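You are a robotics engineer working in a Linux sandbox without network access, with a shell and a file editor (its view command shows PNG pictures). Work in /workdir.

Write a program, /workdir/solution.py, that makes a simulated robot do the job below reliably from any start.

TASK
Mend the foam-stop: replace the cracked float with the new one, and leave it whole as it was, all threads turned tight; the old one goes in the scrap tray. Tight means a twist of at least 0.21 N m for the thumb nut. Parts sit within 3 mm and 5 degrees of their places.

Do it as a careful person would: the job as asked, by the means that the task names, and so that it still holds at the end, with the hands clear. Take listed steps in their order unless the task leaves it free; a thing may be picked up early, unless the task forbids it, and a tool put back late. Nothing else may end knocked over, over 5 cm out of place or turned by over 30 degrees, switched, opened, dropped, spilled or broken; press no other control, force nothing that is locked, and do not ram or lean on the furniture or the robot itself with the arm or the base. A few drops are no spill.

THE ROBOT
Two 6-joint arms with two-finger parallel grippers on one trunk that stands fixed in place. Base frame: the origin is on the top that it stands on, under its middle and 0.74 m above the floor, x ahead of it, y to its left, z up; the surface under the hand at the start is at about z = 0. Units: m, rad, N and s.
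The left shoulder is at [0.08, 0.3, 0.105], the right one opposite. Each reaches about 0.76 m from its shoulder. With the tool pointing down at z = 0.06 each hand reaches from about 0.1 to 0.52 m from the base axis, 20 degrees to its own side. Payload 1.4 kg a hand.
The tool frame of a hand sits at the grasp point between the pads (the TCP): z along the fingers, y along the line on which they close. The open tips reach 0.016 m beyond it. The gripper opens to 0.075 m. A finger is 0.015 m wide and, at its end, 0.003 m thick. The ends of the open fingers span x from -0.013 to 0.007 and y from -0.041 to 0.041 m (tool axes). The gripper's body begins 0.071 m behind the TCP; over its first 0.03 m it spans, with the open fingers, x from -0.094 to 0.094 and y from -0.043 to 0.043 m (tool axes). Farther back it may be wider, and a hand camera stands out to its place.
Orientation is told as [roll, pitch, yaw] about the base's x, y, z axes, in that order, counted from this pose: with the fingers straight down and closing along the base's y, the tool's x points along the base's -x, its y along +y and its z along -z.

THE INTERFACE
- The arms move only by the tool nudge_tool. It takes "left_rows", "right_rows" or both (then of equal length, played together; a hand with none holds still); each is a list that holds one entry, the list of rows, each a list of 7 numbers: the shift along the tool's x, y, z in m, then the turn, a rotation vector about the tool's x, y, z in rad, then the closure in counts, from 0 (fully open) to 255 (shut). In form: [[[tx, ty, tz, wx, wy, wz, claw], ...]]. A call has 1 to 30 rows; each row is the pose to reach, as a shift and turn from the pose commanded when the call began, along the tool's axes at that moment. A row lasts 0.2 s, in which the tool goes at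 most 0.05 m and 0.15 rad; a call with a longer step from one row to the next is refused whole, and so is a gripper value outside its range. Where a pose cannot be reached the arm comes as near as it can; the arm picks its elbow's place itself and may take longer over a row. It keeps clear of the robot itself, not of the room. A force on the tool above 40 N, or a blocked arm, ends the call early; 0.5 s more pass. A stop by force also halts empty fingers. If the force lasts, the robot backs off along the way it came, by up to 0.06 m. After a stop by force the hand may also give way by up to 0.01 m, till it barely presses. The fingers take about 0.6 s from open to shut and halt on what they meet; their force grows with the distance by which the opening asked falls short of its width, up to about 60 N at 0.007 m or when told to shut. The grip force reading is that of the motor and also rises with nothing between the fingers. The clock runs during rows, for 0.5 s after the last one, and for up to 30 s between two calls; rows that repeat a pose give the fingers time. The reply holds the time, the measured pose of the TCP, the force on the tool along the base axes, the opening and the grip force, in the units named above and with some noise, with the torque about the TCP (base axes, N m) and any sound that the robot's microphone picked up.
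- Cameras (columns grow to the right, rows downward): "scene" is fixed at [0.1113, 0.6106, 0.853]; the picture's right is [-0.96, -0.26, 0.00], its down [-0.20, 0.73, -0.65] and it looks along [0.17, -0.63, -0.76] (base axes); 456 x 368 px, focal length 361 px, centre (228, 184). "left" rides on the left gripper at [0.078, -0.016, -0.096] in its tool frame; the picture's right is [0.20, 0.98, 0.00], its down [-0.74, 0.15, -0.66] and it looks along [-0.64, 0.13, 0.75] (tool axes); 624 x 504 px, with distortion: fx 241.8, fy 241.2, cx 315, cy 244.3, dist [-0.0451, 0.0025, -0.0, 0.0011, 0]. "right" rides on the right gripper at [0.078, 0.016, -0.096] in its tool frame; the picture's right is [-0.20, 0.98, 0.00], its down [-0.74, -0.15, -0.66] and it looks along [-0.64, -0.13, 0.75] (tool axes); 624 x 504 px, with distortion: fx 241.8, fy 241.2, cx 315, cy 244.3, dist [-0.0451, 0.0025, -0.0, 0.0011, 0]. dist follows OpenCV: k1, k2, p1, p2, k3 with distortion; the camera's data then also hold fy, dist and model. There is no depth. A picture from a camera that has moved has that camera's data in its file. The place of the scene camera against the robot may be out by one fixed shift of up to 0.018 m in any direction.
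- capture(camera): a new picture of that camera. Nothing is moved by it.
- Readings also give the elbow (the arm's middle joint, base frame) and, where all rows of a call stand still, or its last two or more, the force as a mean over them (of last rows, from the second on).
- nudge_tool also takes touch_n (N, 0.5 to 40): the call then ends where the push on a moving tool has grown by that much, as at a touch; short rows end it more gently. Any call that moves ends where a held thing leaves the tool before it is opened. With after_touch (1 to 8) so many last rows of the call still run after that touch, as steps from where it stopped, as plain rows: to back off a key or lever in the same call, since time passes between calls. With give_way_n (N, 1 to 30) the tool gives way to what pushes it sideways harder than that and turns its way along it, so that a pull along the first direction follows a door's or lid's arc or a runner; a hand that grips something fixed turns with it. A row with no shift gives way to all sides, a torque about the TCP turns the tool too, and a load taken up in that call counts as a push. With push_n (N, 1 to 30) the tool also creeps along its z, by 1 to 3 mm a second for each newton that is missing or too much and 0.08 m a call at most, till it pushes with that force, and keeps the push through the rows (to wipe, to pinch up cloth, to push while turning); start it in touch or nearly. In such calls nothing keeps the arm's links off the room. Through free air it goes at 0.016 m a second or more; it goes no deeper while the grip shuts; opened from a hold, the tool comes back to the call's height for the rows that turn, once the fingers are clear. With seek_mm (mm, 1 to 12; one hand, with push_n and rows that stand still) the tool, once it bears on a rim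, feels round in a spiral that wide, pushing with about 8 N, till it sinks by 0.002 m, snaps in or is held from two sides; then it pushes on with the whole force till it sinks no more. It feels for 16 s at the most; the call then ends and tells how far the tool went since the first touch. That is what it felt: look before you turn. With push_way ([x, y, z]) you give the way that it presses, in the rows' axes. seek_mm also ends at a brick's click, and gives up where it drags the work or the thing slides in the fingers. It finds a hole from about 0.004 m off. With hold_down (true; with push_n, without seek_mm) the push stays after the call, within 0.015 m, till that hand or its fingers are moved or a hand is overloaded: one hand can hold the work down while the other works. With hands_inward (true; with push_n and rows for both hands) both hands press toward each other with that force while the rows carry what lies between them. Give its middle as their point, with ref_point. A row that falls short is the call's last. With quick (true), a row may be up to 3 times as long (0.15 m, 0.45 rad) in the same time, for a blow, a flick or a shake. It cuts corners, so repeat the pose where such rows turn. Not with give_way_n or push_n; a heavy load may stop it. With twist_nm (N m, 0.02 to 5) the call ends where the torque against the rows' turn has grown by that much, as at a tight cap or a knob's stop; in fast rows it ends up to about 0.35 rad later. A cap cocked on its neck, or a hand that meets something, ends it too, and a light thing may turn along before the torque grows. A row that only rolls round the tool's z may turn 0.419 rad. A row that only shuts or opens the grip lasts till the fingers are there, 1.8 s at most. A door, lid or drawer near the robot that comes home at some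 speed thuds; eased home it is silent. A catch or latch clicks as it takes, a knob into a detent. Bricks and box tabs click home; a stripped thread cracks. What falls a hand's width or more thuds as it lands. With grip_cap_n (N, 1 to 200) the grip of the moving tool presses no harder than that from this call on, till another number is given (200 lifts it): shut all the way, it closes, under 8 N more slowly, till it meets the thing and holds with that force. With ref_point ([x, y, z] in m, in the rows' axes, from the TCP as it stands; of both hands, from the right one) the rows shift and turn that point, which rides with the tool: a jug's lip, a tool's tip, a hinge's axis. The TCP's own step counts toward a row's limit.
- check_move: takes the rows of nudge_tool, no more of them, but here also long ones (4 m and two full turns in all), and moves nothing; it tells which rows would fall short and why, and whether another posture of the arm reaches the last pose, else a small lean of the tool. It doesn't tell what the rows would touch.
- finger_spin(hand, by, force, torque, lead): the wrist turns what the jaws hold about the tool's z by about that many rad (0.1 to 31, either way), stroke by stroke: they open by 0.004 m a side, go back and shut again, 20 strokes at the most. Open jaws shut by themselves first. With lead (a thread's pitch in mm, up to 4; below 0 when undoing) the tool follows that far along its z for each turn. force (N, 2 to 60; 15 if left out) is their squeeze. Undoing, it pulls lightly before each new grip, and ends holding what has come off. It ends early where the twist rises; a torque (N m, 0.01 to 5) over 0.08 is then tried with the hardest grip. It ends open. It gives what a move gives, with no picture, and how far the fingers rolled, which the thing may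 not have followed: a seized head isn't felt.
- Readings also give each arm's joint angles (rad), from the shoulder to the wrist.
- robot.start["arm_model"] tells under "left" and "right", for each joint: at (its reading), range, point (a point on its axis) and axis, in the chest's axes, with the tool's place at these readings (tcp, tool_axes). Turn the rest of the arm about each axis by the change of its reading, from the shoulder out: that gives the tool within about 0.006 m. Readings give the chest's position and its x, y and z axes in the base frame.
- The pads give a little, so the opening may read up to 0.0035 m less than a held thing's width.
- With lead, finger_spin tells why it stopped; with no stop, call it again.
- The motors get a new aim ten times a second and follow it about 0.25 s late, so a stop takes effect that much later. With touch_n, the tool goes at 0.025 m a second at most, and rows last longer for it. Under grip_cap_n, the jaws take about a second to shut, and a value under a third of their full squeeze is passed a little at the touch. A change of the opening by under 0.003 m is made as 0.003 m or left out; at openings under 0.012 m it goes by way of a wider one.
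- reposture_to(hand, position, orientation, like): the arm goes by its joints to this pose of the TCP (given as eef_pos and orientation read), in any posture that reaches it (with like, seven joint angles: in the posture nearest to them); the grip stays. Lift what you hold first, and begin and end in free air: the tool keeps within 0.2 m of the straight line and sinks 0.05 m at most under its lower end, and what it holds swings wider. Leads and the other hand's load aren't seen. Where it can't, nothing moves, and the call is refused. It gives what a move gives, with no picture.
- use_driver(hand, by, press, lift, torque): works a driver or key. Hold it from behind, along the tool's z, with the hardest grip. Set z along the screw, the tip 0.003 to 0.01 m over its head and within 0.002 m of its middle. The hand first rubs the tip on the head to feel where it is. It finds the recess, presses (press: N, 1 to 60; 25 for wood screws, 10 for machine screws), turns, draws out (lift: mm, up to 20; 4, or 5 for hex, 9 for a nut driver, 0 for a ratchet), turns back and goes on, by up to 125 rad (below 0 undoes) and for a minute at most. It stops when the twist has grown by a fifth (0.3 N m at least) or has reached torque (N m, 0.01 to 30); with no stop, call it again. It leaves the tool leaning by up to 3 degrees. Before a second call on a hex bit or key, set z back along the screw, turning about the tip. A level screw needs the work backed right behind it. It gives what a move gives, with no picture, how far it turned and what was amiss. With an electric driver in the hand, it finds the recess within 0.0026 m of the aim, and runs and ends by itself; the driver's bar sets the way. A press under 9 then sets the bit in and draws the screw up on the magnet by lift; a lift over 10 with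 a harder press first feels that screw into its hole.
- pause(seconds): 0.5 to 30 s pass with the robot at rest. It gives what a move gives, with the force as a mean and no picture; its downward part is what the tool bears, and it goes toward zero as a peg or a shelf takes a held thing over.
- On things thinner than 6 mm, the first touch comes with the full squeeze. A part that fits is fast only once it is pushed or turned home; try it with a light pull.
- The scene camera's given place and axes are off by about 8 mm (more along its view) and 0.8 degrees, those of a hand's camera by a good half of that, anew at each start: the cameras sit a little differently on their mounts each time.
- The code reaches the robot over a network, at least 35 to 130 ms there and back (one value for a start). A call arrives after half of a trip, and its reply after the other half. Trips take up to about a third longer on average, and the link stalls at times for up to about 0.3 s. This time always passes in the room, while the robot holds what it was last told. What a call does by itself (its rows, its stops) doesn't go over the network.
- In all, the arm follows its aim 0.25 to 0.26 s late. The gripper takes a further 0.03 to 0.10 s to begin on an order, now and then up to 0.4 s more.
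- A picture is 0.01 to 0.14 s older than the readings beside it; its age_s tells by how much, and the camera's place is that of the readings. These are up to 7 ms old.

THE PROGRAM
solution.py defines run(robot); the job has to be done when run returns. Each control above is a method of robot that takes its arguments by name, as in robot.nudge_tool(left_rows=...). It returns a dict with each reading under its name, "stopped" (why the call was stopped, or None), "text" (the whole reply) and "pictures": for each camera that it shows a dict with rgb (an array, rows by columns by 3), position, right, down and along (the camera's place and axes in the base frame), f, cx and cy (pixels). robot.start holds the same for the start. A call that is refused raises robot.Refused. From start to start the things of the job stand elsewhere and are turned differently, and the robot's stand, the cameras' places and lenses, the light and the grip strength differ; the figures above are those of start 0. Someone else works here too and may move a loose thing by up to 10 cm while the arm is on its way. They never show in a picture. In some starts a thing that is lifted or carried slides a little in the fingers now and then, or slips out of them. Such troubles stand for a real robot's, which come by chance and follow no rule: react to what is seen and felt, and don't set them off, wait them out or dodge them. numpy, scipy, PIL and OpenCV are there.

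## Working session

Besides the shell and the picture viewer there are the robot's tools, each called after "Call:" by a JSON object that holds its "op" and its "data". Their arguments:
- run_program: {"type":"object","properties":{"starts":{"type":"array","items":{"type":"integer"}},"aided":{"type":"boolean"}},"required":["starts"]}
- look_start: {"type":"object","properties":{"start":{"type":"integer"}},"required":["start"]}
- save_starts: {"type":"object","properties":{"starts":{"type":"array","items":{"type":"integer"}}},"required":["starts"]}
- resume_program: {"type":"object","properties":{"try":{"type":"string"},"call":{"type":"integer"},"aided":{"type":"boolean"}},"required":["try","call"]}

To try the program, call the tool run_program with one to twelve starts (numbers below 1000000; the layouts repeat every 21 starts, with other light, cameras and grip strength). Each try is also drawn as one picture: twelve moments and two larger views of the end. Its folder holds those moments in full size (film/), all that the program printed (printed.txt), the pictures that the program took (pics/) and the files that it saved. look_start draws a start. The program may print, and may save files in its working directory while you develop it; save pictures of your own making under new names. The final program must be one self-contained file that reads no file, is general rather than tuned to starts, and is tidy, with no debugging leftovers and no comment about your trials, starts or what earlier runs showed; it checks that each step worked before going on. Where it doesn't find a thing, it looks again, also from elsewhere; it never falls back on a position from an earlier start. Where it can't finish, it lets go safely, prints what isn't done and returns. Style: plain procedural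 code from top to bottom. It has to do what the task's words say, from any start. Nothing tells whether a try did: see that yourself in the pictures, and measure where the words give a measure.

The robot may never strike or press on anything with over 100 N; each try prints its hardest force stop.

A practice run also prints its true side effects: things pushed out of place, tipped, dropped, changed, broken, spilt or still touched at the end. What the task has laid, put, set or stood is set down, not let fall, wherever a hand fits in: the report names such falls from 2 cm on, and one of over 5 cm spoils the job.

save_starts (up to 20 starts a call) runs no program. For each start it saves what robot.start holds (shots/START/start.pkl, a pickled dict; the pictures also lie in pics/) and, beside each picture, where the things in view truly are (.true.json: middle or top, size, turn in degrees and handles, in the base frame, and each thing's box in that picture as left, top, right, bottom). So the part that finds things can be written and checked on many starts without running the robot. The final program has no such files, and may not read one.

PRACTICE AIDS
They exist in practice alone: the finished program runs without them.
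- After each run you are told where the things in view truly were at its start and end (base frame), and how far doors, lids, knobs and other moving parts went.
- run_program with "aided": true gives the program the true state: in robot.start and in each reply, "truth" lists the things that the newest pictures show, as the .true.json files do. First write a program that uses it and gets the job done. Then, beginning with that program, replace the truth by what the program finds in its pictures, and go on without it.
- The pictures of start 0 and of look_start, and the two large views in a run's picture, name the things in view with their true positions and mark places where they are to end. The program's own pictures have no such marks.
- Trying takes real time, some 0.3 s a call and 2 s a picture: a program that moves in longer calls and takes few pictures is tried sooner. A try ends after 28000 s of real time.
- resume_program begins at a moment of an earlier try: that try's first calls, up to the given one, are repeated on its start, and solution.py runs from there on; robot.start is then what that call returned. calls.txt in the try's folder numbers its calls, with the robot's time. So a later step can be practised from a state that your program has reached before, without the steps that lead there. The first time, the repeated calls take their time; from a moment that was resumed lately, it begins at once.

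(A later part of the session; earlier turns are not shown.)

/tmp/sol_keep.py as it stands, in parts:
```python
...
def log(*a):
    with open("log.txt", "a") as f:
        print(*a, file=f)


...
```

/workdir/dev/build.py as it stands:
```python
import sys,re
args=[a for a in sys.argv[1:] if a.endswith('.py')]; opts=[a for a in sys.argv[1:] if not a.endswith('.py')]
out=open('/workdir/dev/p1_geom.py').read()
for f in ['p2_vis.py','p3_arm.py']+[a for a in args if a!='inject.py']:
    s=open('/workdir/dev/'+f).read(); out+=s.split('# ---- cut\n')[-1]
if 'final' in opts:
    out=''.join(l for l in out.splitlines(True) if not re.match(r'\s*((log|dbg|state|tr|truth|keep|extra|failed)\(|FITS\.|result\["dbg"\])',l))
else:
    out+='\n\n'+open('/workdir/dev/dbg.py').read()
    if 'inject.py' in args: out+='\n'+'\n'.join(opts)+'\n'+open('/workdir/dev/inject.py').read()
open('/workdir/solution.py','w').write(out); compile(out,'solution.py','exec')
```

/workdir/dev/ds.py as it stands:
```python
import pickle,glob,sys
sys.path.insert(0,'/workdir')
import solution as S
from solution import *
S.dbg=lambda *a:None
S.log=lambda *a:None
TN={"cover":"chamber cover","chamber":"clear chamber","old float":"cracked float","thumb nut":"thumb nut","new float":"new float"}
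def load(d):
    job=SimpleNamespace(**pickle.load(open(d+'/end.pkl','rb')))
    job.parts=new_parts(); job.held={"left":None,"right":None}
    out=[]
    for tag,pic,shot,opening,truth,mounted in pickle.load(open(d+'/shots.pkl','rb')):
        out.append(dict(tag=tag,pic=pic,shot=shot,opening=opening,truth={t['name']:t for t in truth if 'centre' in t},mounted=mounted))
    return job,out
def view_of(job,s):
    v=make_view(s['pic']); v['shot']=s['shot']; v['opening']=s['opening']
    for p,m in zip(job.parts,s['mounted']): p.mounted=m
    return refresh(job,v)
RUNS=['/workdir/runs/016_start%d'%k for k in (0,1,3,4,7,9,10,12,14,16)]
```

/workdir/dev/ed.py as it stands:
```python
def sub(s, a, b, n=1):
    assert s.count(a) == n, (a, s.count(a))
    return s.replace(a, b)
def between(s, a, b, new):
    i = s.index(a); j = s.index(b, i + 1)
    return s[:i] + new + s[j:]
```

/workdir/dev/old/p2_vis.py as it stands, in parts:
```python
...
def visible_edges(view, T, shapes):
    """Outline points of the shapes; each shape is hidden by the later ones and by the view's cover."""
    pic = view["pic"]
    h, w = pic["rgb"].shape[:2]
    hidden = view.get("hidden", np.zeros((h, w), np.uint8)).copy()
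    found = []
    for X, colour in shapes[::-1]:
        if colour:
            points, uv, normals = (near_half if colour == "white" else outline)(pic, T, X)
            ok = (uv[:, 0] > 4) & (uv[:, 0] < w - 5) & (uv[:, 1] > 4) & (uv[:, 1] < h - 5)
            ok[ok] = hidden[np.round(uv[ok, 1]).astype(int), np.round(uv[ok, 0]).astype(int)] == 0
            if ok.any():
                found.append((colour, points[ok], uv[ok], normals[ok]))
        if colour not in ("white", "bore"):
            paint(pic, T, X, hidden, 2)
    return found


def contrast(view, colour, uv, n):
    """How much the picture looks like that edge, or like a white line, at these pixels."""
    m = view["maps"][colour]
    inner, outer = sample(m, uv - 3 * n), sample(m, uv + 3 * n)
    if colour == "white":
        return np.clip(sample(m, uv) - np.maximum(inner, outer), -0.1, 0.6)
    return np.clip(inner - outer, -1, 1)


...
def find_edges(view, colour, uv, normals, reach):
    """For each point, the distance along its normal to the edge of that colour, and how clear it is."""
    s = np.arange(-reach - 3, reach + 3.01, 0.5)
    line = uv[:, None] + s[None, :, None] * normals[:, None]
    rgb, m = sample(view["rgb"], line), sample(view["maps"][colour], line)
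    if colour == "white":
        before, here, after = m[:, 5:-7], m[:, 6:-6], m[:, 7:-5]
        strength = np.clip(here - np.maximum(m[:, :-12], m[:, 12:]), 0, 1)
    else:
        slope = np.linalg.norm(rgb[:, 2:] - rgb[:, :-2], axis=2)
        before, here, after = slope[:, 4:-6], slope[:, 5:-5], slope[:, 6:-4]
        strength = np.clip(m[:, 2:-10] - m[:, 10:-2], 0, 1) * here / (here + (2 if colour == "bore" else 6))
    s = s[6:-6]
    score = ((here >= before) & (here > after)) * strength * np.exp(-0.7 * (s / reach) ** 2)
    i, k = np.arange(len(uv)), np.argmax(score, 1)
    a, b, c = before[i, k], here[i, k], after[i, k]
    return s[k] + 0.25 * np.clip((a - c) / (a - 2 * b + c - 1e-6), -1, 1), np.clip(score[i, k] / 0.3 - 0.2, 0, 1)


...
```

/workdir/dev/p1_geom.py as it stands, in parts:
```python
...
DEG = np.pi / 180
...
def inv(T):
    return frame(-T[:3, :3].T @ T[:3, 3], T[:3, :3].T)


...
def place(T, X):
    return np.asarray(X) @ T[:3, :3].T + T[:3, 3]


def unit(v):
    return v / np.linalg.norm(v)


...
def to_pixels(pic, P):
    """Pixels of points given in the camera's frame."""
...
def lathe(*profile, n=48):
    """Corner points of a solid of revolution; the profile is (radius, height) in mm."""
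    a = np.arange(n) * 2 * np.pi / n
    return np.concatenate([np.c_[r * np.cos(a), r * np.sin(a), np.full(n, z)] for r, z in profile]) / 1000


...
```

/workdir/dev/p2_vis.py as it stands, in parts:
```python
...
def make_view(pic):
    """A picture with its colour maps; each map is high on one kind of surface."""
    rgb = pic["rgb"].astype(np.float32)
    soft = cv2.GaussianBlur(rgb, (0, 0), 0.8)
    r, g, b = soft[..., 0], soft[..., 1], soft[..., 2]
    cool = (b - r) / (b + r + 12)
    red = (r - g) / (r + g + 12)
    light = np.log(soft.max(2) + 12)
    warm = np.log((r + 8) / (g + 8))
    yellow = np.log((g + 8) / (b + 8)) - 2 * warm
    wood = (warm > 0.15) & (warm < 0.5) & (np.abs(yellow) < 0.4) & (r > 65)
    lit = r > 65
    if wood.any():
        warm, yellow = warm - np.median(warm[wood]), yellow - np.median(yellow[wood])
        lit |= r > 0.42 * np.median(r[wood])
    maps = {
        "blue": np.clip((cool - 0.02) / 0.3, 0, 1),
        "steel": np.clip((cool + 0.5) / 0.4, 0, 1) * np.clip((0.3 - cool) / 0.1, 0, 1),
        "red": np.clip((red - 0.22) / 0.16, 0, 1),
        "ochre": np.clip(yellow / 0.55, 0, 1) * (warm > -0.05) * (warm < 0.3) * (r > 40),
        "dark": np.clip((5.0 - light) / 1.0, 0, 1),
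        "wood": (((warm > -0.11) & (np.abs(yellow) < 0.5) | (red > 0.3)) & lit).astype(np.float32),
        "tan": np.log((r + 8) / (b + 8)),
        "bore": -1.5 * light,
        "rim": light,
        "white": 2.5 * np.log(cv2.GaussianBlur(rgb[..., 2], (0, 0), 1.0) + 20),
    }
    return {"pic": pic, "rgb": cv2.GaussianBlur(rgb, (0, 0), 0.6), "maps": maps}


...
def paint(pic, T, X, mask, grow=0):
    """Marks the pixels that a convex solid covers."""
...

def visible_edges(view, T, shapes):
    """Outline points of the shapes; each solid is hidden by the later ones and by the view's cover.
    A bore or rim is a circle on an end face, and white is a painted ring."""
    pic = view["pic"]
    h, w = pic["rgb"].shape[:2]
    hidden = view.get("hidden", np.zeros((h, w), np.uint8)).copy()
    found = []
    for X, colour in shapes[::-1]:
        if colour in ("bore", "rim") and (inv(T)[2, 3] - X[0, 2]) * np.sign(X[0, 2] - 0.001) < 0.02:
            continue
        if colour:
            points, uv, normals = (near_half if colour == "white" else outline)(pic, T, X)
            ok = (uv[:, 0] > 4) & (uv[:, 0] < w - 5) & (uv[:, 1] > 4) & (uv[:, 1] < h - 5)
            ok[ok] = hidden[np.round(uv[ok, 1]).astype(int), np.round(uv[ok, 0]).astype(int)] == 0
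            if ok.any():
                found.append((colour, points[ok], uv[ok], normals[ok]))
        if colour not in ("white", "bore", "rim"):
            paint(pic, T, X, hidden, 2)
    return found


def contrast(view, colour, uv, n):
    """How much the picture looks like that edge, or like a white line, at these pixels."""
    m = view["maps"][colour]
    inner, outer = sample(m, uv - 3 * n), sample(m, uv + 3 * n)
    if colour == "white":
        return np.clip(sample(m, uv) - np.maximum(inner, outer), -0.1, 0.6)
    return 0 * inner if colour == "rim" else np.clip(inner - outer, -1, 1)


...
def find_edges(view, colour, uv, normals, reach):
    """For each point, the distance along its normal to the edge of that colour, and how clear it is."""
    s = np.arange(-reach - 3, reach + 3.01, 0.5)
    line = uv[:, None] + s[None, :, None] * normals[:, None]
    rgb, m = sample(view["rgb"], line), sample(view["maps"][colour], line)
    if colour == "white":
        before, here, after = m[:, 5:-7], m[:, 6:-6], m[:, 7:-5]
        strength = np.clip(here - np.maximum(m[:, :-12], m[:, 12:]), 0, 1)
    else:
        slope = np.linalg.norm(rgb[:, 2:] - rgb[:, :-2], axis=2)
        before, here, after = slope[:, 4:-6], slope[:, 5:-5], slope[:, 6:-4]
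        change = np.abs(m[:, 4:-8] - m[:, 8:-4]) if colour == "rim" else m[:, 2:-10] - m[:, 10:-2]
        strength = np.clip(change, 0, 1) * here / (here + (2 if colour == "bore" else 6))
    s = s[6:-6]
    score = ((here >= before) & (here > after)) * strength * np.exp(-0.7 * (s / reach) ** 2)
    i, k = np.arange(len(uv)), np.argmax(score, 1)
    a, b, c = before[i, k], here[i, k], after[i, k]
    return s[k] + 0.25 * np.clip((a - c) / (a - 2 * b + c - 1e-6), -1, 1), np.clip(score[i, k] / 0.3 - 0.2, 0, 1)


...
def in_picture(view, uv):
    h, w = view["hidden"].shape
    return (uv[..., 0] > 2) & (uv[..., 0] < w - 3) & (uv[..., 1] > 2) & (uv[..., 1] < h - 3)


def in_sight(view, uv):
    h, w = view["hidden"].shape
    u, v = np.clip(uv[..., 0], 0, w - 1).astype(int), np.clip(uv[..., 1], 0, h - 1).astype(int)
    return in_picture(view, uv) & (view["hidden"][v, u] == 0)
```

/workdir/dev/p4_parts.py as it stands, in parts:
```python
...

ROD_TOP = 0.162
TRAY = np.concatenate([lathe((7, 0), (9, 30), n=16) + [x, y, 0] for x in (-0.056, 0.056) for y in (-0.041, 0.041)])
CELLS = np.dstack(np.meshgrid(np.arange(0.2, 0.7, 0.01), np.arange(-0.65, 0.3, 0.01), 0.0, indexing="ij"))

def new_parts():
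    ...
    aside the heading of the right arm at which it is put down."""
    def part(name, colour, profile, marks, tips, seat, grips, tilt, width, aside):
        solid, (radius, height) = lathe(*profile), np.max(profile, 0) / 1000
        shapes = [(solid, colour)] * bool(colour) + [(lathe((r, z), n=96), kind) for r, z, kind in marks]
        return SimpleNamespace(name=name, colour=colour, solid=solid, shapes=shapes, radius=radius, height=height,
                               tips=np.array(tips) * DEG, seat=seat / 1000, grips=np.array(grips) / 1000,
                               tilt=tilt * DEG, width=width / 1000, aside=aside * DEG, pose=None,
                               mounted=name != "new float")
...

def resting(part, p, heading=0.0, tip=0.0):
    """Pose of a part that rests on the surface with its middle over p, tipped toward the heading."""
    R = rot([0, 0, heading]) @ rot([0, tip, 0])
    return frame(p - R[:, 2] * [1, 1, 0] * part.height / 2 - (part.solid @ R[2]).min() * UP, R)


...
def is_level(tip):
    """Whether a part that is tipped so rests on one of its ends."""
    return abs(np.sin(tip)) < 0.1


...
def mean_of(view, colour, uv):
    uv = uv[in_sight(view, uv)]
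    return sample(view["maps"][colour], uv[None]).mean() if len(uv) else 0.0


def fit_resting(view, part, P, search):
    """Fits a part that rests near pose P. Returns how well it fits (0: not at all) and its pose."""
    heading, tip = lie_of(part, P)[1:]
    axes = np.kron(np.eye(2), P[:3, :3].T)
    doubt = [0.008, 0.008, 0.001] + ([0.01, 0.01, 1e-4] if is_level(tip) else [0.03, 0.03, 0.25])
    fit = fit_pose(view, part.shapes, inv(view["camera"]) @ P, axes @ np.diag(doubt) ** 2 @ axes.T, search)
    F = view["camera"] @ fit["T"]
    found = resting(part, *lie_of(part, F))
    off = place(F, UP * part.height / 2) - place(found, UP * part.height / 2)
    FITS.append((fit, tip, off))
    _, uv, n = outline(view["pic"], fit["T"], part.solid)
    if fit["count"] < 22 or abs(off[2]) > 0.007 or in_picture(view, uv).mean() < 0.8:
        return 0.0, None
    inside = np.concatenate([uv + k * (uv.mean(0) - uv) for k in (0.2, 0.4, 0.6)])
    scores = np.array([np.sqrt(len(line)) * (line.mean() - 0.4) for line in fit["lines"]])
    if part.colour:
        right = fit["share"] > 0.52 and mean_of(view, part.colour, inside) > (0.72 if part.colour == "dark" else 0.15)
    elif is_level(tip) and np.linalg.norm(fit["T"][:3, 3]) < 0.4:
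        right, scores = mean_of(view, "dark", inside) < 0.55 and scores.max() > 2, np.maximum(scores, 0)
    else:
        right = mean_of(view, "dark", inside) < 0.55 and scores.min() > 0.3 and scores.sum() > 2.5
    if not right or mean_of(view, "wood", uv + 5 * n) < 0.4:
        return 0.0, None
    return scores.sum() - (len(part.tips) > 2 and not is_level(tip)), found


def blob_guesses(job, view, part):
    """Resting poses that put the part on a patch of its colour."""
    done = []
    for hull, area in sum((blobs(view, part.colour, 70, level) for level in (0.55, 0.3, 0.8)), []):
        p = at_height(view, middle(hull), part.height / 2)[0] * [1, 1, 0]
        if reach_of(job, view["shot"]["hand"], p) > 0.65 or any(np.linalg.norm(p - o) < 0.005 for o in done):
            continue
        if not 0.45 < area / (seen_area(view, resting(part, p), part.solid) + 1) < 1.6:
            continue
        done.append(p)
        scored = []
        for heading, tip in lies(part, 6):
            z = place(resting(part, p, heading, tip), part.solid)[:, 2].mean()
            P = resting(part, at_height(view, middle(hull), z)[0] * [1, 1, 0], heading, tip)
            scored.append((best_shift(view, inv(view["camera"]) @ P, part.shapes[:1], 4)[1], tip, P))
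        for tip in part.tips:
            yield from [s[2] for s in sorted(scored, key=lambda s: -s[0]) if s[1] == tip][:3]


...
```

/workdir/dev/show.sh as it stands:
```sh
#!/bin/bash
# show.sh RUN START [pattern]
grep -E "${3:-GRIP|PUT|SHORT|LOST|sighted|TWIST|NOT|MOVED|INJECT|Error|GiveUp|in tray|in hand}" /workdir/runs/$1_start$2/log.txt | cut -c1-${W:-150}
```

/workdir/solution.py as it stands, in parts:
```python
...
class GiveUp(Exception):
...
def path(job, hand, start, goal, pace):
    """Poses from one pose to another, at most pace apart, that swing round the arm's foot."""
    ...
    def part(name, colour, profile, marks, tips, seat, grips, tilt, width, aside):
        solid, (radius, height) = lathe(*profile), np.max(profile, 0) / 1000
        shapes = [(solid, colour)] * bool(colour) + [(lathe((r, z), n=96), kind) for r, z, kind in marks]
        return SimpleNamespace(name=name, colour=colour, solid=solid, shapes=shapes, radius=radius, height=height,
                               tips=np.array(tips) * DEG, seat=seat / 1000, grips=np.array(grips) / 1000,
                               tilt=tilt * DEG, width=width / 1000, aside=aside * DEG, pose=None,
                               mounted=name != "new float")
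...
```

```bash
cd /workdir/dev; P="GRIP|PUT|SHORT|LOST|TWIST|NOT|MOVED|INJECT [DS]|Error|GiveUp|in hand|seated|sighted ch|TRUE clear"; W=150 ./show.sh 024 12 "$P" | tail -32; echo; sed -n '/KEPT fasten/,$p' ../runs/024_start13/log.txt | cut -c1-200 | grep -v -E "^ +File|check" | head -60
```

```text
t=203 PUT chamber [ 293.71 -324.46    0.  ] z [ 0.42 -0.04 -0.91]
  sighted chamber [ 294.11 -323.97    0.  ] [0. 0.] 0.21
     TRUE clear chamber [0.296, -0.325, 0.045] yaw -128.0 tilt 0
t=252 GRIP right new float cost 0.7 z [ 0.49  0.1  -0.87] at [ 179.94 -191.33   35.33] after None
     in hand [-0.14  0.75  1.45 -0.15 -0.14  0.  ] 0.69 53
  fit 41 seated new float [(0.72, 53)]
     seated new float [-0.64 -0.27  0.23]
t=284 GRIP right chamber cost 0.1 z [ 0.42 -0.04 -0.91] at [ 292.01 -323.75   79.53] after None
  sighted chamber [ 294.54 -324.89    0.  ] [0. 0.] 0.21
     TRUE clear chamber [0.296, -0.325, 0.045] yaw -128.0 tilt 0
INJECT DROP chamber [ 305.02 -180.79  193.68]
t=303 LOST chamber right [ 294.11 -152.46  269.69] tilt 24.8 y_z -0.1 open 0.0 grip 0.1 F [-0.2, -0.2, -0.3] M [0.05, -0.01, 0.01] None
  fit 44 seated chamber [(0.24, 17)]
     seated chamber [ 0.24 -0.03  4.87]
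     TRUE clear chamber [0.144, -0.303, 0.026] yaw -144.0 tilt 90
  fit 46 seated chamber [(0.25, 18)]
     seated chamber [ 0.06 -0.02  1.19]
     TRUE clear chamber [0.144, -0.303, 0.026] yaw -144.0 tilt 90
  sighted chamber [ -6.82 280.26   0.  ] [-6.52 90.  ] 0.58
     TRUE clear chamber [0.144, -0.303, 0.026] yaw -144.0 tilt 90
  sighted chamber [ 140.82 -293.93    0.  ] [123.61  90.  ] 0.53
     TRUE clear chamber [0.144, -0.303, 0.026] yaw -144.0 tilt 90
  fit 69 seated chamber [(0.24, 16)]
     seated chamber [ 0.07 -0.1   2.77]
     TRUE clear chamber [0.144, -0.303, 0.026] yaw -144.0 tilt 90
  fit 71 seated chamber [(0.24, 17)]
     seated chamber [-0.05 -0.12  1.52]
     TRUE clear chamber [0.144, -0.303, 0.026] yaw -144.0 tilt 90
NOT SEATED
INJECT SLIDE chamber 0.010141667106087833
    raise GiveUp("the %s doesn't come off" % part.name)
<run_path>.GiveUp: the chamber doesn't come off

KEPT fasten_thumb_nut t 368.0
t=368 GRIP right thumb nut cost 3.6 z [ 0.58 -0.46 -0.67] at [ 263.98 -460.83   19.03] after -1.5707963267948966
  fit 55 thumb nut [(0.6, 65)]
  sighted thumb nut [ 271.65 -465.03    0.  ] [-87.4 180. ] 0.15
     TRUE thumb nut [0.273, -0.463, 0.01] yaw 5.0 tilt 180
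t=377 feel 19.0 right [ 265.55 -459.87   19.63] tilt 47.9 y_z 0.2 open 0.0573 grip 0.1 F [0.5, -1.1, 0.6] M [0.06, 0.04, -0.01] None
t=380 shut on thumb nut right [ 265.49 -459.11   17.76] tilt 47.9 y_z 0.1 open 0.0302 grip 20.8 F [0.6, -1.0, 0.0] M [-0.02, 0.02, 0.0] None
t=380 PUT thumb nut [ 198.98 -513.86    0.  ] z [-0.56 -0.36 -0.74]
t=384 LOST thumb nut right [ 238.18 -485.02   66.01] tilt 19.5 y_z -18.7 open 0.0134 grip 0.0 F [-0.7, 0.9, -1.1] M [-0.01, -0.03, 0.01] stopped in row 12 (right hand): the held thing left the tool; t
     TEXT ['stopped in row 12 (right hand): the held thing left the tool; the commanded pose is now the measured one']
  fit 56 thumb nut [(0.9, 47)]
  sighted thumb nut [ 132.15 -521.26    0.  ] [0. 0.] 0.33
     TRUE thumb nut [0.135, -0.522, 0.01] yaw 49.0 tilt 180
  fit 57 thumb nut [(0.89, 39)]
  sighted thumb nut [ 130.78 -520.55    0.  ] [0. 0.] 0.33
     TRUE thumb nut [0.135, -0.522, 0.01] yaw 49.0 tilt 180
KEPT fasten_thumb_nut t 392.5
t=392 GRIP right thumb nut cost 0.2 z [ 0.05 -0.15 -0.99] at [ 130.54 -519.81   20.44] after None
  fit 58 thumb nut [(0.78, 57)]
  sighted thumb nut [ 131.51 -519.55    0.  ] [0. 0.] 0.18
     TRUE thumb nut [0.135, -0.522, 0.01] yaw 49.0 tilt 180
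t=399 feel 20.4 right [ 131.52 -518.11   20.52] tilt 9.0 y_z 0.2 open 0.0588 grip 0.1 F [0.0, 0.0, 0.9] M [0.05, 0.0, -0.01] None
t=402 shut on thumb nut right [ 131.91 -517.76   19.7 ] tilt 8.9 y_z -0.5 open 0.0311 grip 26.7 F [-0.6, 0.0, 0.1] M [-0.01, 0.0, -0.04] None
  fit 59 unit [(0.86, 246)]
  fit 60 held thumb nut [(0.54, 30)]
     in hand [ 0.56  0.23 -2.14 -0.08 -0.02 -0.  ] 0.54 30
     TRUE thumb nut [0.296, -0.151, 0.199] yaw 153.0 tilt 179
     off [-1.17  0.73  0.73] None
     off [ 0.39 -0.28 -0.49] None
     off [ 0.03 -1.12  0.11] None
     off [0.7  0.49 0.19] None
t=416 feel 173.9 right [ 294.76 -153.95  178.97] tilt 10.0 y_z -0.4 open 0.0309 grip 26.3 F [-1.5, -1.5, 3.4] M [-0.01, 0.01, 0.0] None
t=416 feel 173.9 right [ 294.75 -154.04  178.77] tilt 9.9 y_z -0.4 open 0.0309 grip 26.8 F [-0.3, -1.1, 7.4] M [0.02, -0.02, 0.03] None
t=423 roll 0.00..-1.90 right [ 296.9  -145.55  169.06] tilt 1.5 y_z -1.5 open 0.044 grip 0.0 F [-1.0, -1.0, -0.1] M [0.05, -0.02, -0.02] None
Traceback (most recent call last):
<run_path>.GiveUp: the thumb nut isn't between the fingers

     TEXT []
KEPT failed t 427.4
scene [('new float', [0.295, -0.152, 0.07], 0), ('clear chamber', [0.295, -0.152, 0.087], 0), ('chamber cover', [0.294, -0.152, 0.137], 0), ('thumb nut', [0.288, -0.135, 0.164], 93), ('cracked float',
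right [('new float', [0.295, -0.152, 0.07], 0), ('clear chamber', [0.295, -0.152, 0.087], 0), ('chamber cover', [0.294, -0.152, 0.137], 0), ('thumb nut', [0.288, -0.135, 0.164], 93), ('cracked float',
left [('new float', [0.295, -0.152, 0.07], 0), ('clear chamber', [0.295, -0.152, 0.087], 0), ('chamber cover', [0.294, -0.152, 0.137], 0), ('thumb nut', [0.288, -0.135, 0.164], 93), ('cracked float', 
```

```bash
cd /workdir/dev; cat > t5.py <<'E'
import sys,glob,re
import numpy as np
from PIL import Image,ImageDraw
# montage of close nut looks with true tilt
out=[]
for run in sorted(glob.glob('../runs/02[24]_*')):
    L=open(run+'/log.txt').read().split('\n')
    fs=sorted(glob.glob(run+'/pics/*right.png')+glob.glob(run+'/pics/*left.png')); th=None
    for i,l in enumerate(L):
        m=re.match(r'  fit (\d+) thumb nut',l)
        if m and i+2<len(L) and 'TRUE thumb' in L[i+2] and ('sighted' in L[i+1] or 'seen' in L[i+1] or 'found' in L[i+1]):
            tilt=int(L[i+2].split()[-1])
            h=Image.open(run+'/d%03d_thumb_nut.jpg'%int(m.group(1))); a=np.array(h).astype(int)
            g=(a[...,1]>170)&(a[...,0]<110)&(a[...,2]<110)
            if th is None: th=np.array([np.array(Image.open(f).convert('RGB').resize((62,50)),float) for f in fs])
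            d=np.abs(th-np.array(h.resize((62,50)),float)).mean((1,2,3))
            y,x=np.nonzero(g); cx,cy=np.median(x)/2,np.median(y)/2
            r=max(14,(np.percentile(x,98)-np.percentile(x,2))/2*0.8)
            im=Image.open(fs[d.argmin()]).convert('RGB').crop((cx-r,cy-r,cx+r,cy+r)).resize((150,150),Image.BICUBIC)
            im=Image.fromarray(np.uint8(np.clip((np.array(im)/255.)**0.55*1.25*255,0,255)))
            ImageDraw.Draw(im).text((2,2),'%s %d %s'%(run[10:],tilt,L[i+1].split(']')[1][-8:]),fill=(255,255,0))
            out.append((tilt,r,im))
out=[o for o in out if o[0]>150 and o[1]>26][:24]+[o for o in out if o[0]<20 and o[1]>26][:24]
W=Image.new('RGB',(1200,150*((len(out)+7)//8)))
for k,o in enumerate(out): W.paste(o[2],(k%8*150,k//8*150))
W.save('/tmp/v.png'); print(len(out))
E
python3 t5.py
```

```text
42
```

View /tmp/v.png

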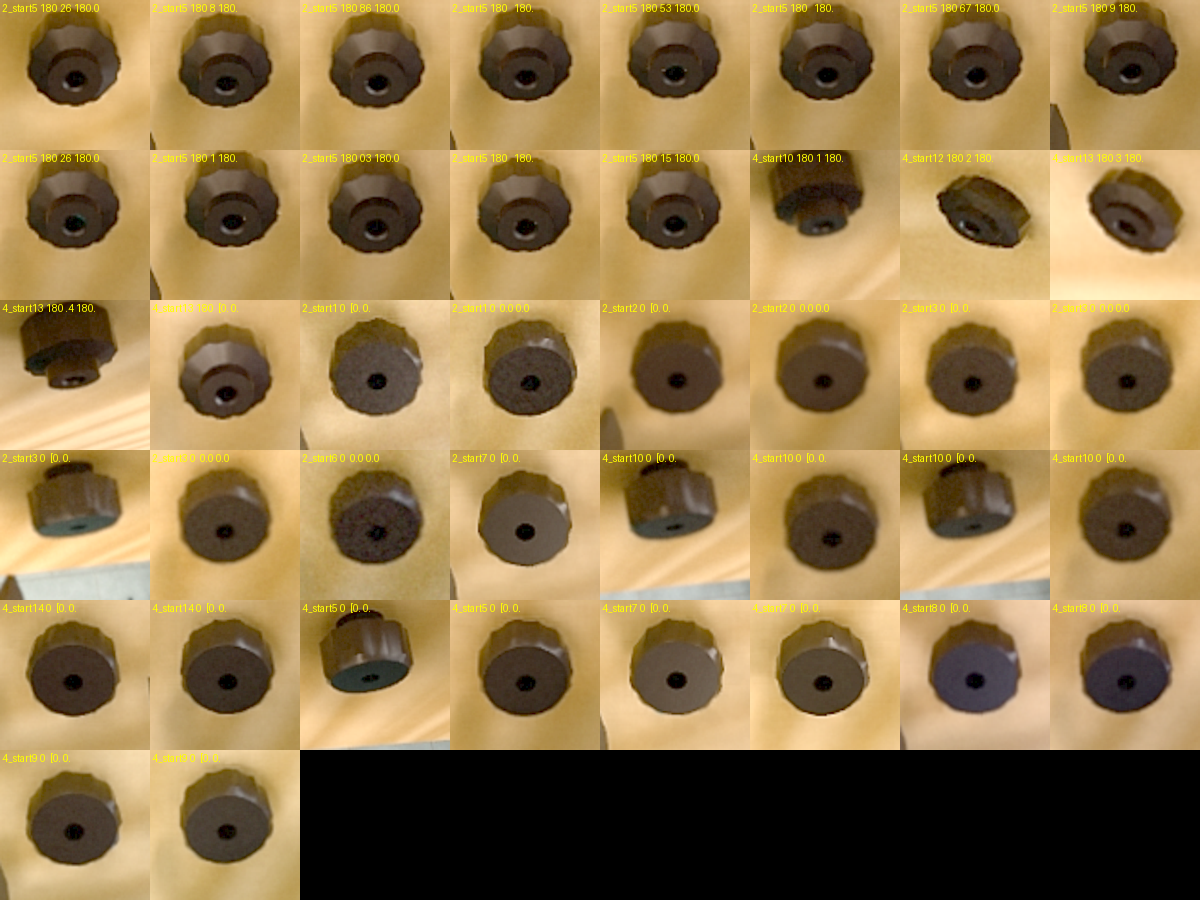

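```bash
cd /workdir/dev; cat t1.py | head -40; cat > ds2.py <<'E'
# data set of logged sightings: (run, picture, hand, part name, true centre, yaw, tilt)
import sys,glob,re,os,pickle,json
import numpy as np
from PIL import Image
def collect(run):
    f=run+'/ds2.pkl'
    if os.path.exists(f): return pickle.load(open(f,'rb'))
    L=open(run+'/log.txt').read().split('\n'); out=[]
    fs=sorted(glob.glob(run+'/pics/*right.png')+glob.glob(run+'/pics/*left.png'))
    th=np.array([np.array(Image.open(f).convert('RGB').resize((124,100)),float) for f in fs])
    for i,l in enumerate(L):
        m=re.match(r'  fit (\d+) (thumb nut|cover|chamber|old float|new float) ',l)
        if m and i+2<len(L) and 'TRUE' in L[i+2] and re.match(r'  (sighted|seen|found)',L[i+1]):
            t=re.match(r'.*(\[.*\]) yaw (\S+) tilt (\S+)',L[i+2])
            h=Image.open(run+'/d%03d_%s.jpg'%(int(m.group(1)),m.group(2).replace(' ','_')))
            d=np.abs(th-np.array(h.resize((124,100)),float)).mean((1,2,3))
            p=fs[d.argmin()]
            out.append((run,p,'left' if 'left' in p else 'right',m.group(2),np.array(eval(t.group(1))),float(t.group(2)),float(t.group(3))))
    pickle.dump(out,open(f,'wb')); return out
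def load(S,run,f,hand):
    job=S['SimpleNamespace'](**pickle.load(open(sorted(glob.glob(run+'/remove_chamber.pkl'))[0],'rb'))); job.views=[]
    job.held={'left':None,'right':None}
    for p in job.parts: p.pose=None
    new=S['new_parts']()
    for p,q in zip(new,job.parts): p.mounted=q.mounted
    job.parts=new
    pic=json.load(open(f[:-4]+'.json')); pic['rgb']=np.array(Image.open(f).convert('RGB'))
    old=[s[0] for s in job.sightings if s[0]['hand']==hand][-1]
    read=S['camera_pose'](pic)@S['inv'](old['mount'])
    q=np.array(job.model[hand]['at'])[S['JOINTS']]; q[0]=S['heading_to'](job,hand,read[:3,3])
    q,_=S['solve_joints'](job,hand,read,q); q,short=S['solve_joints'](job,hand,read,q)
    v=S['make_view'](pic); v['shot']=dict(hand=hand,read=read,mount=old['mount'],stance=S['posture'](job,hand,q)); v['opening']=0.06
    return job,S['refresh'](job,v)
E
cat > t6.py <<'E'
import sys,glob
S={}; exec(open('/workdir/solution.py').read().split('# practice only')[0],S)
S['dbg']=S['log']=lambda *a:None
from ds2 import *
name=sys.argv[1]; n=bad=0; errs=[]
for run in sorted(glob.glob('../runs/0[2-9][0-9]_*')):
    if not os.path.exists(run+'/remove_chamber.pkl') or run[8:11]=='020': continue
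    for _,f,hand,nm,c,yaw,tilt in collect(run):
        if nm!=name: continue
        job,v=load(S,run,f,hand); part=[p for p in job.parts if p.name==name][0]
        P=S['spot_part'](job,v,part); dist=np.linalg.norm(v['camera'][:3,3]-c); n+=1
        if P is None: print(f[8:],'%.2f'%dist,'MISSED',tilt); bad+=1; continue
        p,h,tip=S['lie_of'](part,P); tip=np.degrees(tip); e=np.linalg.norm((p-c)[:2])*1000
        if len(part.tips)==2: tilt=min(tilt,180-tilt)
        if abs(tip-tilt)>20 or e>10: bad+=1; print(f[8:],'%.2f'%dist,'true',tilt,'got %.0f'%tip,'err %.0f'%e)
        else: errs.append(e)
print(name,n,'views',bad,'bad; err',np.percentile(errs,[50,90]))
E
OMP_NUM_THREADS=1 python3 t6.py "thumb nut"
```

```text
from ds import *
import time,multiprocessing as mp
from PIL import Image,ImageDraw
name=sys.argv[1]
def one(d):
    job,shots=load(d); part=[p for p in job.parts if p.name==name][0]; res=[]
    for k,s in enumerate(shots):
        if s['tag'] not in ('out','near '+name): continue
        v=view_of(job,s); t=s['truth'].get(TN[name])
        if part.mounted: continue
        t0=time.time(); P=spot_part(job,v,part); dt=time.time()-t0
        vis=False; dist=0
        if t:
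            c=np.array(t['centre']); tv=table_view(job,v)
            vis=in_sight(tv,pixels_of(v,c+box([-12,12],[-12,12],[-8,8]))).mean()>0.9; dist=np.linalg.norm(c-v['camera'][:3,3])
        fs=[f for f in S.FITS if P is None or np.linalg.norm((v['camera']@f[0]['T']-P)[:3,3])<0.01]
        best=max(fs,key=lambda f:f[0]['share']*np.sqrt(f[0]['count']),default=None)
        b="sh %.2f n %d tip %.0f dz %.1f"%(best[0]["share"],best[0]["count"],best[1]/DEG,best[2][2]*1000) if best else ''
        if P is None: r='miss' if vis and dist<0.5 else 'none'; e=0
        else:
            p,h,tip=lie_of(part,P); e=np.linalg.norm(p[:2]-t['centre'][:2])*1000 if t else 999
            tt=t['tilt'] if t else 0
            if len(part.tips)==2: tt=min(tt,180-tt)
            r='FALSE' if e>30 else 'tip' if abs(tip/DEG-tt)>25 else 'ok'
        im=None
        if r not in('ok','none'):
            u=pixels_of(v,(place(P,UP*part.height/2) if P is not None else c)[None])[0]; w=70 if name=='chamber' else 40
            im=Image.fromarray(s['pic']['rgb']).crop((int(u[0])-w,int(u[1])-w,int(u[0])+w,int(u[1])+w)).resize((240,240),Image.BICUBIC); D=ImageDraw.Draw(im)
            if best and 'dbg' in best[0]:
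                for q,g in zip(*best[0]['dbg'][:2]):
                    q=(q+0.5-np.array([int(u[0])-w,int(u[1])-w]))*120/w; D.ellipse([q[0]-1,q[1]-1,q[0]+1,q[1]+1],fill=(0,255,0) if g else (255,0,255))
            im=im.rotate(180); D=ImageDraw.Draw(im); D.text((2,2),'%s %s %d %s d%.2f\n%s'%(r,d[-2:],k,s['tag'][:4],dist,b),fill=(255,255,0))
        res.append((r,s['tag'][:4],e,best[0]['share'] if best else 0,dt,im))
    return res
with mp.Pool(2) as p: R=sum(p.map(one,RUNS),[])
from collections import Counter
print(name,dict(Counter((r[1],r[0]) for r in R)), 'time',max(r[4] for r in R))
for tag in ('near','out'):
    a=np.array([r[2:4] for r in R if r[0]=='ok' and r[1]==tag]); print(tag,'err',np.percentile(a[:,0],[50,90,100]),'share',np.percentile(a[:,1],[0,10,50]))
T=[r[5] for r in sorted(R,key=lambda r:r[0],reverse=True) if r[5]]
022_start3/pics/281_left.png 0.47 true 90.0 got 180 err 9
022_start3/pics/364_right.png 0.16 true 90.0 got 52 err 4
022_start3/pics/373_right.png 0.27 MISSED 90.0
022_start6/pics/116_right.png 0.38 true 90.0 got 0 err 6
022_start6/pics/342_right.png 0.16 true 90.0 got 0 err 2
024_start10/pics/307_right.png 0.15 MISSED 90.0
024_start10/pics/321_right.png 0.15 MISSED 90.0
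024_start10/pics/327_right.png 0.32 MISSED 90.0
024_start10/pics/366_right.png 0.30 true 180.0 got 0 err 5
024_start10/pics/396_right.png 0.34 true 90.0 got 180 err 10
024_start10/pics/416_right.png 0.15 MISSED 0.0
024_start12/pics/120_right.png 0.32 true 180.0 got 0 err 6
024_start13/pics/295_right.png 0.32 true 180.0 got 0 err 3
024_start13/pics/297_right.png 0.32 true 180.0 got 0 err 5
024_start13/pics/300_right.png 0.17 true 180.0 got 0 err 4
024_start5/pics/297_right.png 0.18 MISSED 90.0
024_start5/pics/304_right.png 0.31 MISSED 90.0
024_start5/pics/306_right.png 0.31 MISSED 90.0
024_start5/pics/321_right.png 0.15 MISSED 0.0
thumb nut 90 views 19 bad; err [4.72 6.82]
```

```bash
cd /workdir/dev; cat > t7.py <<'E'
import sys,glob
S={}; exec(open('/workdir/solution.py').read().split('# practice only')[0],S)
S['dbg']=S['log']=lambda *a:None
from ds2 import *
from PIL import ImageDraw
rows=[r for run in sorted(glob.glob('../runs/02[24]_*')) for r in collect(run) if r[3]=='thumb nut']
ims=[]
for run,f,hand,nm,c,yaw,tilt in rows:
    job,v=load(S,run,f,hand); d=v['camera'][:3,3]-c
    if np.linalg.norm(d)>0.19 or not (45<tilt<135 or d[2]/np.linalg.norm(d)<0.55): continue
    u=S['pixels_of'](v,c[None])[0]; r=36
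    im=Image.open(f).convert('RGB').crop((int(u[0])-r,int(u[1])-r,int(u[0])+r,int(u[1])+r)).resize((240,240),Image.BICUBIC)
    im=Image.fromarray(np.uint8(np.clip((np.array(im)/255.)**0.55*1.25*255,0,255))).rotate(180)
    ImageDraw.Draw(im).text((2,2),'%s t%d el%d'%(f[9:].replace('/pics',''),tilt,np.degrees(np.arcsin(d[2]/np.linalg.norm(d)))),fill=(255,255,0)); ims.append(im)
ims=ims[:25]
W=Image.new('RGB',(1200,240*((len(ims)+4)//5)))
for k,o in enumerate(ims): W.paste(o,(k%5*240,k//5*240))
W.save('/tmp/v.png')
E
OMP_NUM_THREADS=1 python3 t7.py
```

```text
(no output)
```

View /tmp/v.png

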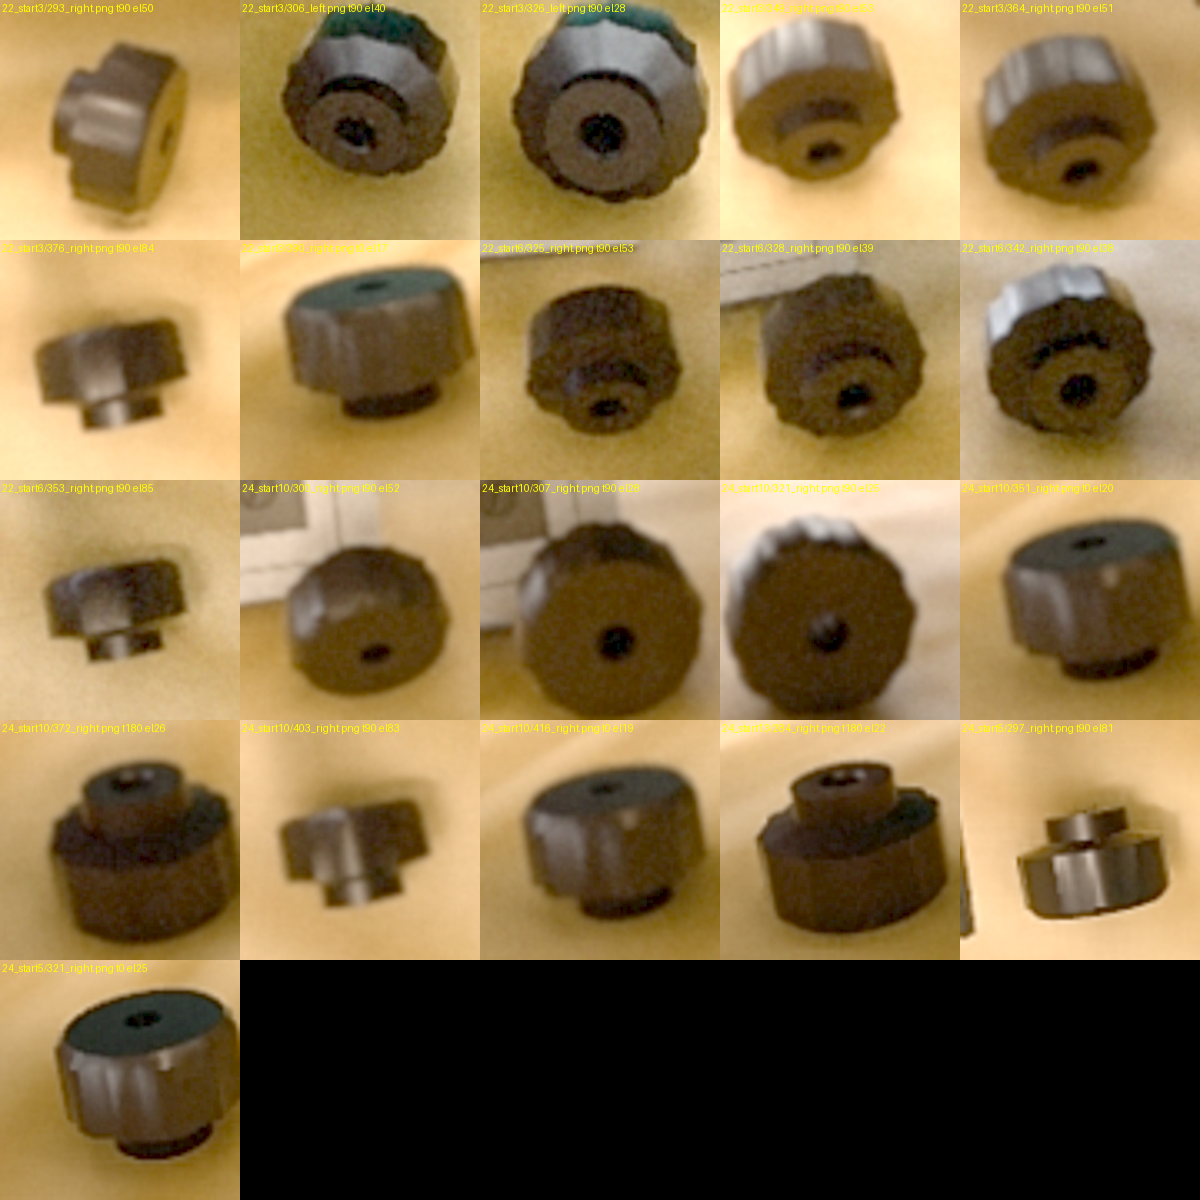

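```bash
cd /workdir/dev; for n in "thumb nut" cover; do OMP_NUM_THREADS=1 python3 t1.py "$n" | head -3; done; python3 - <<'E'
from ed import *
s = open('p2_vis.py').read()
s = between(s, 'def visible_edges(', 'def contrast(', '''def visible_edges(view, T, shapes):
    """Outline points of the shapes; each solid is hidden by the view's cover, by the later ones and by those of its
    own colour. A bore or rim is a circle on an end face, and white is a painted ring."""
    pic, cover, found = view["pic"], view["hidden"].copy(), []
    for k, (X, colour) in reversed(list(enumerate(shapes))):
        solid = colour not in ("white", "bore", "rim")
        if colour and (solid or colour == "white" or facing_eye(T, X) > 0.1):
            points, uv, normals = (near_half if colour == "white" else outline)(pic, T, X)
            hidden = cover
            for Y in [Y for Y, other in shapes[:k] if solid and other == colour]:
                hidden = paint(pic, T, Y, hidden.copy(), 1)
            ok = in_sight({"hidden": hidden}, uv)
            if ok.any():
                found.append((colour, points[ok], uv[ok], normals[ok]))
        if solid:
            paint(pic, T, X, cover, 2)
    return found


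''')
s = sub(s, 'def visible_edges(', '''def facing_eye(T, X):
    """How squarely the end face that bears this circle is turned to the camera, from -1 to 1."""
    return unit(inv(T)[:3, 3] - X.mean(0))[2] * np.sign(X[0, 2] - 0.001)


def visible_edges(''')
s = sub(s, '''    return (uv[..., 0] > 2) & (uv[..., 0] < w - 3) & (uv[..., 1] > 2) & (uv[..., 1] < h - 3)''', '''    return (uv[..., 0] > 4) & (uv[..., 0] < w - 5) & (uv[..., 1] > 4) & (uv[..., 1] < h - 5)''')
s = sub(s, "u, v = np.clip(uv[..., 0], 0, w - 1).astype(int), np.clip(uv[..., 1], 0, h - 1).astype(int)", "u, v = np.clip(uv[..., 0] + 0.5, 0, w - 1).astype(int), np.clip(uv[..., 1] + 0.5, 0, h - 1).astype(int)")
open('p2_vis.py', 'w').write(s)
s = open('p4_parts.py').read()
s = between(s, '    def part(name,', '\n\ndef resting(', '''    def part(name, colour, profiles, marks, tips, seat, grips, tilt, width, aside):
        solids, (radius, height) = [lathe(*profile) for profile in profiles], np.max(sum(profiles, []), 0) / 1000
        shapes = [(X, colour) for X in solids if colour] + [(lathe((r, z), n=96), kind) for r, z, kind in marks]
        return SimpleNamespace(name=name, colour=colour, solid=np.concatenate(solids), shapes=shapes, radius=radius,
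                               height=height, tips=np.array(tips) * DEG, seat=seat / 1000, grips=np.array(grips) / 1000,
                               tilt=tilt * DEG, width=width / 1000, aside=aside * DEG, pose=None,
                               mounted=name != "new float")
    barrel = [[(12.5, 0), (16.5, 5), (16.5, 35), (12.5, 40)]]
    bores = [(4.5, 0, "bore"), (4.5, 40, "bore")]
    return [part("thumb nut", "dark", [[(8.9, 0), (8.9, 6)], [(8.9, 6), (15.7, 8), (15.7, 19), (15, 20)]],
                 [(3.2, 0, "bore"), (3.2, 20, "bore")], [0, 180, 90, 52], 154, (15.5, 13, 11, 9), 9, 31, -58),
            part("cover", "blue", [[(21, 0), (28, 7), (28, 21), (25.8, 23)]], [(3.5, 0, "bore"), (3.5, 23, "bore")],
                 [0, 180, 90], 125, (16.5, 13, 10, 8), 15, 55.2, -32),
            part("chamber", None, [[(26.5, 0), (26.5, 90)]], [(26.7, 12, "white"), (26.7, 78, "white")],
                 [0, 90], 42, (75, 60), 25, 51.8, -5),
            part("old float", "ochre", barrel, bores, [0, 90], 50, (29, 25), 45, 32.2, -5),
            part("new float", "red", barrel, bores, [0, 90], 50, (31, 25), 30, 32, -5)]
''')
s = sub(s, 'def fit_resting(', '''def bore_score(view, T, part):
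    """Above 0 where the picture has a dark spot at the bore that faces the camera, below 0 where it has none."""
    for X, kind in part.shapes:
        if kind == "bore" and facing_eye(T, X) > 0.3:
            inner, outer = (mean_of(view, "light", to_pixels(view["pic"], place(T, X * [k, k, 1]))) for k in (0.4, 1.7))
            return np.clip(outer - inner, -0.1, 0.4) - 0.12 if inner else 0.0
    return 0.0


def fit_resting(''')
s = sub(s, '''    scores = np.array([np.sqrt(len(line)) * (line.mean() - 0.4) for line in fit["lines"]])
    if part.colour:
''', '''    scores = np.array([np.sqrt(len(line)) * (line.mean() - 0.4) for line in fit["lines"]])
    if part.colour:
        scores = np.sqrt(fit["count"] / fit["share"]) * (fit["share"] - 0.4) + BORE * bore_score(view, fit["T"], part)
''')
s = sub(s, "return scores.sum() - (len(part.tips) > 2 and not is_level(tip)), found", "return scores.sum() - LYING * (len(part.tips) > 2 and not is_level(tip)), found")
s = sub(s, "part.shapes[:1], 4)[1]", "part.shapes[:-2], 4)[1]")
s = sub(s, "ROD_TOP = 0.162\n", "ROD_TOP = 0.162\nBORE, LYING = 6, 0.3\n")
open('p4_parts.py', 'w').write(s)
s = open('p2_vis.py').read()
s = sub(s, '"rim": light,', '"light": light,')
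s = sub(s, '''        change = np.abs(m[:, 4:-8] - m[:, 8:-4]) if colour == "rim" else m[:, 2:-10] - m[:, 10:-2]
        strength = np.clip(change, 0, 1) * here''', '''        strength = np.clip(m[:, 2:-10] - m[:, 10:-2], 0, 1) * here''')
s = sub(s, 'return 0 * inner if colour == "rim" else np.clip(inner - outer, -1, 1)', 'return np.clip(inner - outer, -1, 1)')
s = sub(s, '("white", "bore", "rim")', '("white", "bore")')
s = sub(s, 'A bore or rim is', 'A bore is')
open('p2_vis.py', 'w').write(s)
E
python3 build.py p4_parts.py p5_job.py; cat ds.py | head -30; for n in "thumb nut" cover; do OMP_NUM_THREADS=1 python3 t1.py "$n" | head -3; done;  OMP_NUM_THREADS=1 python3 t6.py "thumb nut"
```

```text
thumb nut {('near', 'ok'): 48, ('out', 'none'): 104, ('out', 'ok'): 39, ('near', 'tip'): 2, ('out', 'tip'): 1} time 1.341996669769287
near err [ 4.5   8.5  11.73] share [0.61 0.69 0.89]
out err [ 5.58  9.66 16.49] share [0.65 0.76 0.98]
cover {('near', 'ok'): 48, ('out', 'none'): 106, ('out', 'ok'): 33, ('out', 'miss'): 4, ('near', 'tip'): 2, ('out', 'tip'): 1} time 0.2672138214111328
near err [3.64 6.72 8.78] share [0.71 0.83 0.95]
out err [ 4.26  7.36 12.59] share [0.74 0.79 0.97]
import pickle,glob,sys
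sys.path.insert(0,'/workdir')
import solution as S
from solution import *
S.dbg=lambda *a:None
S.log=lambda *a:None
TN={"cover":"chamber cover","chamber":"clear chamber","old float":"cracked float","thumb nut":"thumb nut","new float":"new float"}
def load(d):
    job=SimpleNamespace(**pickle.load(open(d+'/end.pkl','rb')))
    job.parts=new_parts(); job.held={"left":None,"right":None}
    out=[]
    for tag,pic,shot,opening,truth,mounted in pickle.load(open(d+'/shots.pkl','rb')):
        out.append(dict(tag=tag,pic=pic,shot=shot,opening=opening,truth={t['name']:t for t in truth if 'centre' in t},mounted=mounted))
    return job,out
def view_of(job,s):
    v=make_view(s['pic']); v['shot']=s['shot']; v['opening']=s['opening']
    for p,m in zip(job.parts,s['mounted']): p.mounted=m
    return refresh(job,v)
RUNS=['/workdir/runs/016_start%d'%k for k in (0,1,3,4,7,9,10,12,14,16)]
thumb nut {('near', 'ok'): 48, ('out', 'none'): 103, ('out', 'ok'): 38, ('out', 'FALSE'): 1, ('near', 'tip'): 2, ('out', 'tip'): 2} time 1.8591058254241943
near err [ 4.56  8.5  11.67] share [0.72 0.78 0.9 ]
out err [ 5.74  9.84 16.73] share [0.6  0.84 0.97]
cover {('near', 'ok'): 47, ('out', 'none'): 105, ('out', 'ok'): 33, ('out', 'FALSE'): 1, ('out', 'miss'): 4, ('near', 'tip'): 3, ('out', 'tip'): 1} time 0.28748559951782227
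near err [3.64 6.77 8.78] share [0.71 0.83 0.95]
out err [ 4.26  7.36 12.59] share [0.74 0.79 0.97]
022_start3/pics/281_left.png 0.47 true 90.0 got 52 err 6
022_start3/pics/373_right.png 0.27 MISSED 90.0
022_start6/pics/116_right.png 0.38 true 90.0 got 52 err 6
022_start6/pics/328_right.png 0.16 true 90.0 got 52 err 3
022_start6/pics/342_right.png 0.16 true 90.0 got 0 err 2
024_start10/pics/133_right.png 0.32 MISSED 90.0
024_start10/pics/307_right.png 0.15 MISSED 90.0
024_start10/pics/321_right.png 0.15 MISSED 90.0
024_start10/pics/372_right.png 0.15 MISSED 180.0
024_start10/pics/416_right.png 0.15 MISSED 0.0
024_start5/pics/306_right.png 0.31 true 90.0 got 90 err 11
thumb nut 90 views 11 bad; err [4.65 6.71]
```

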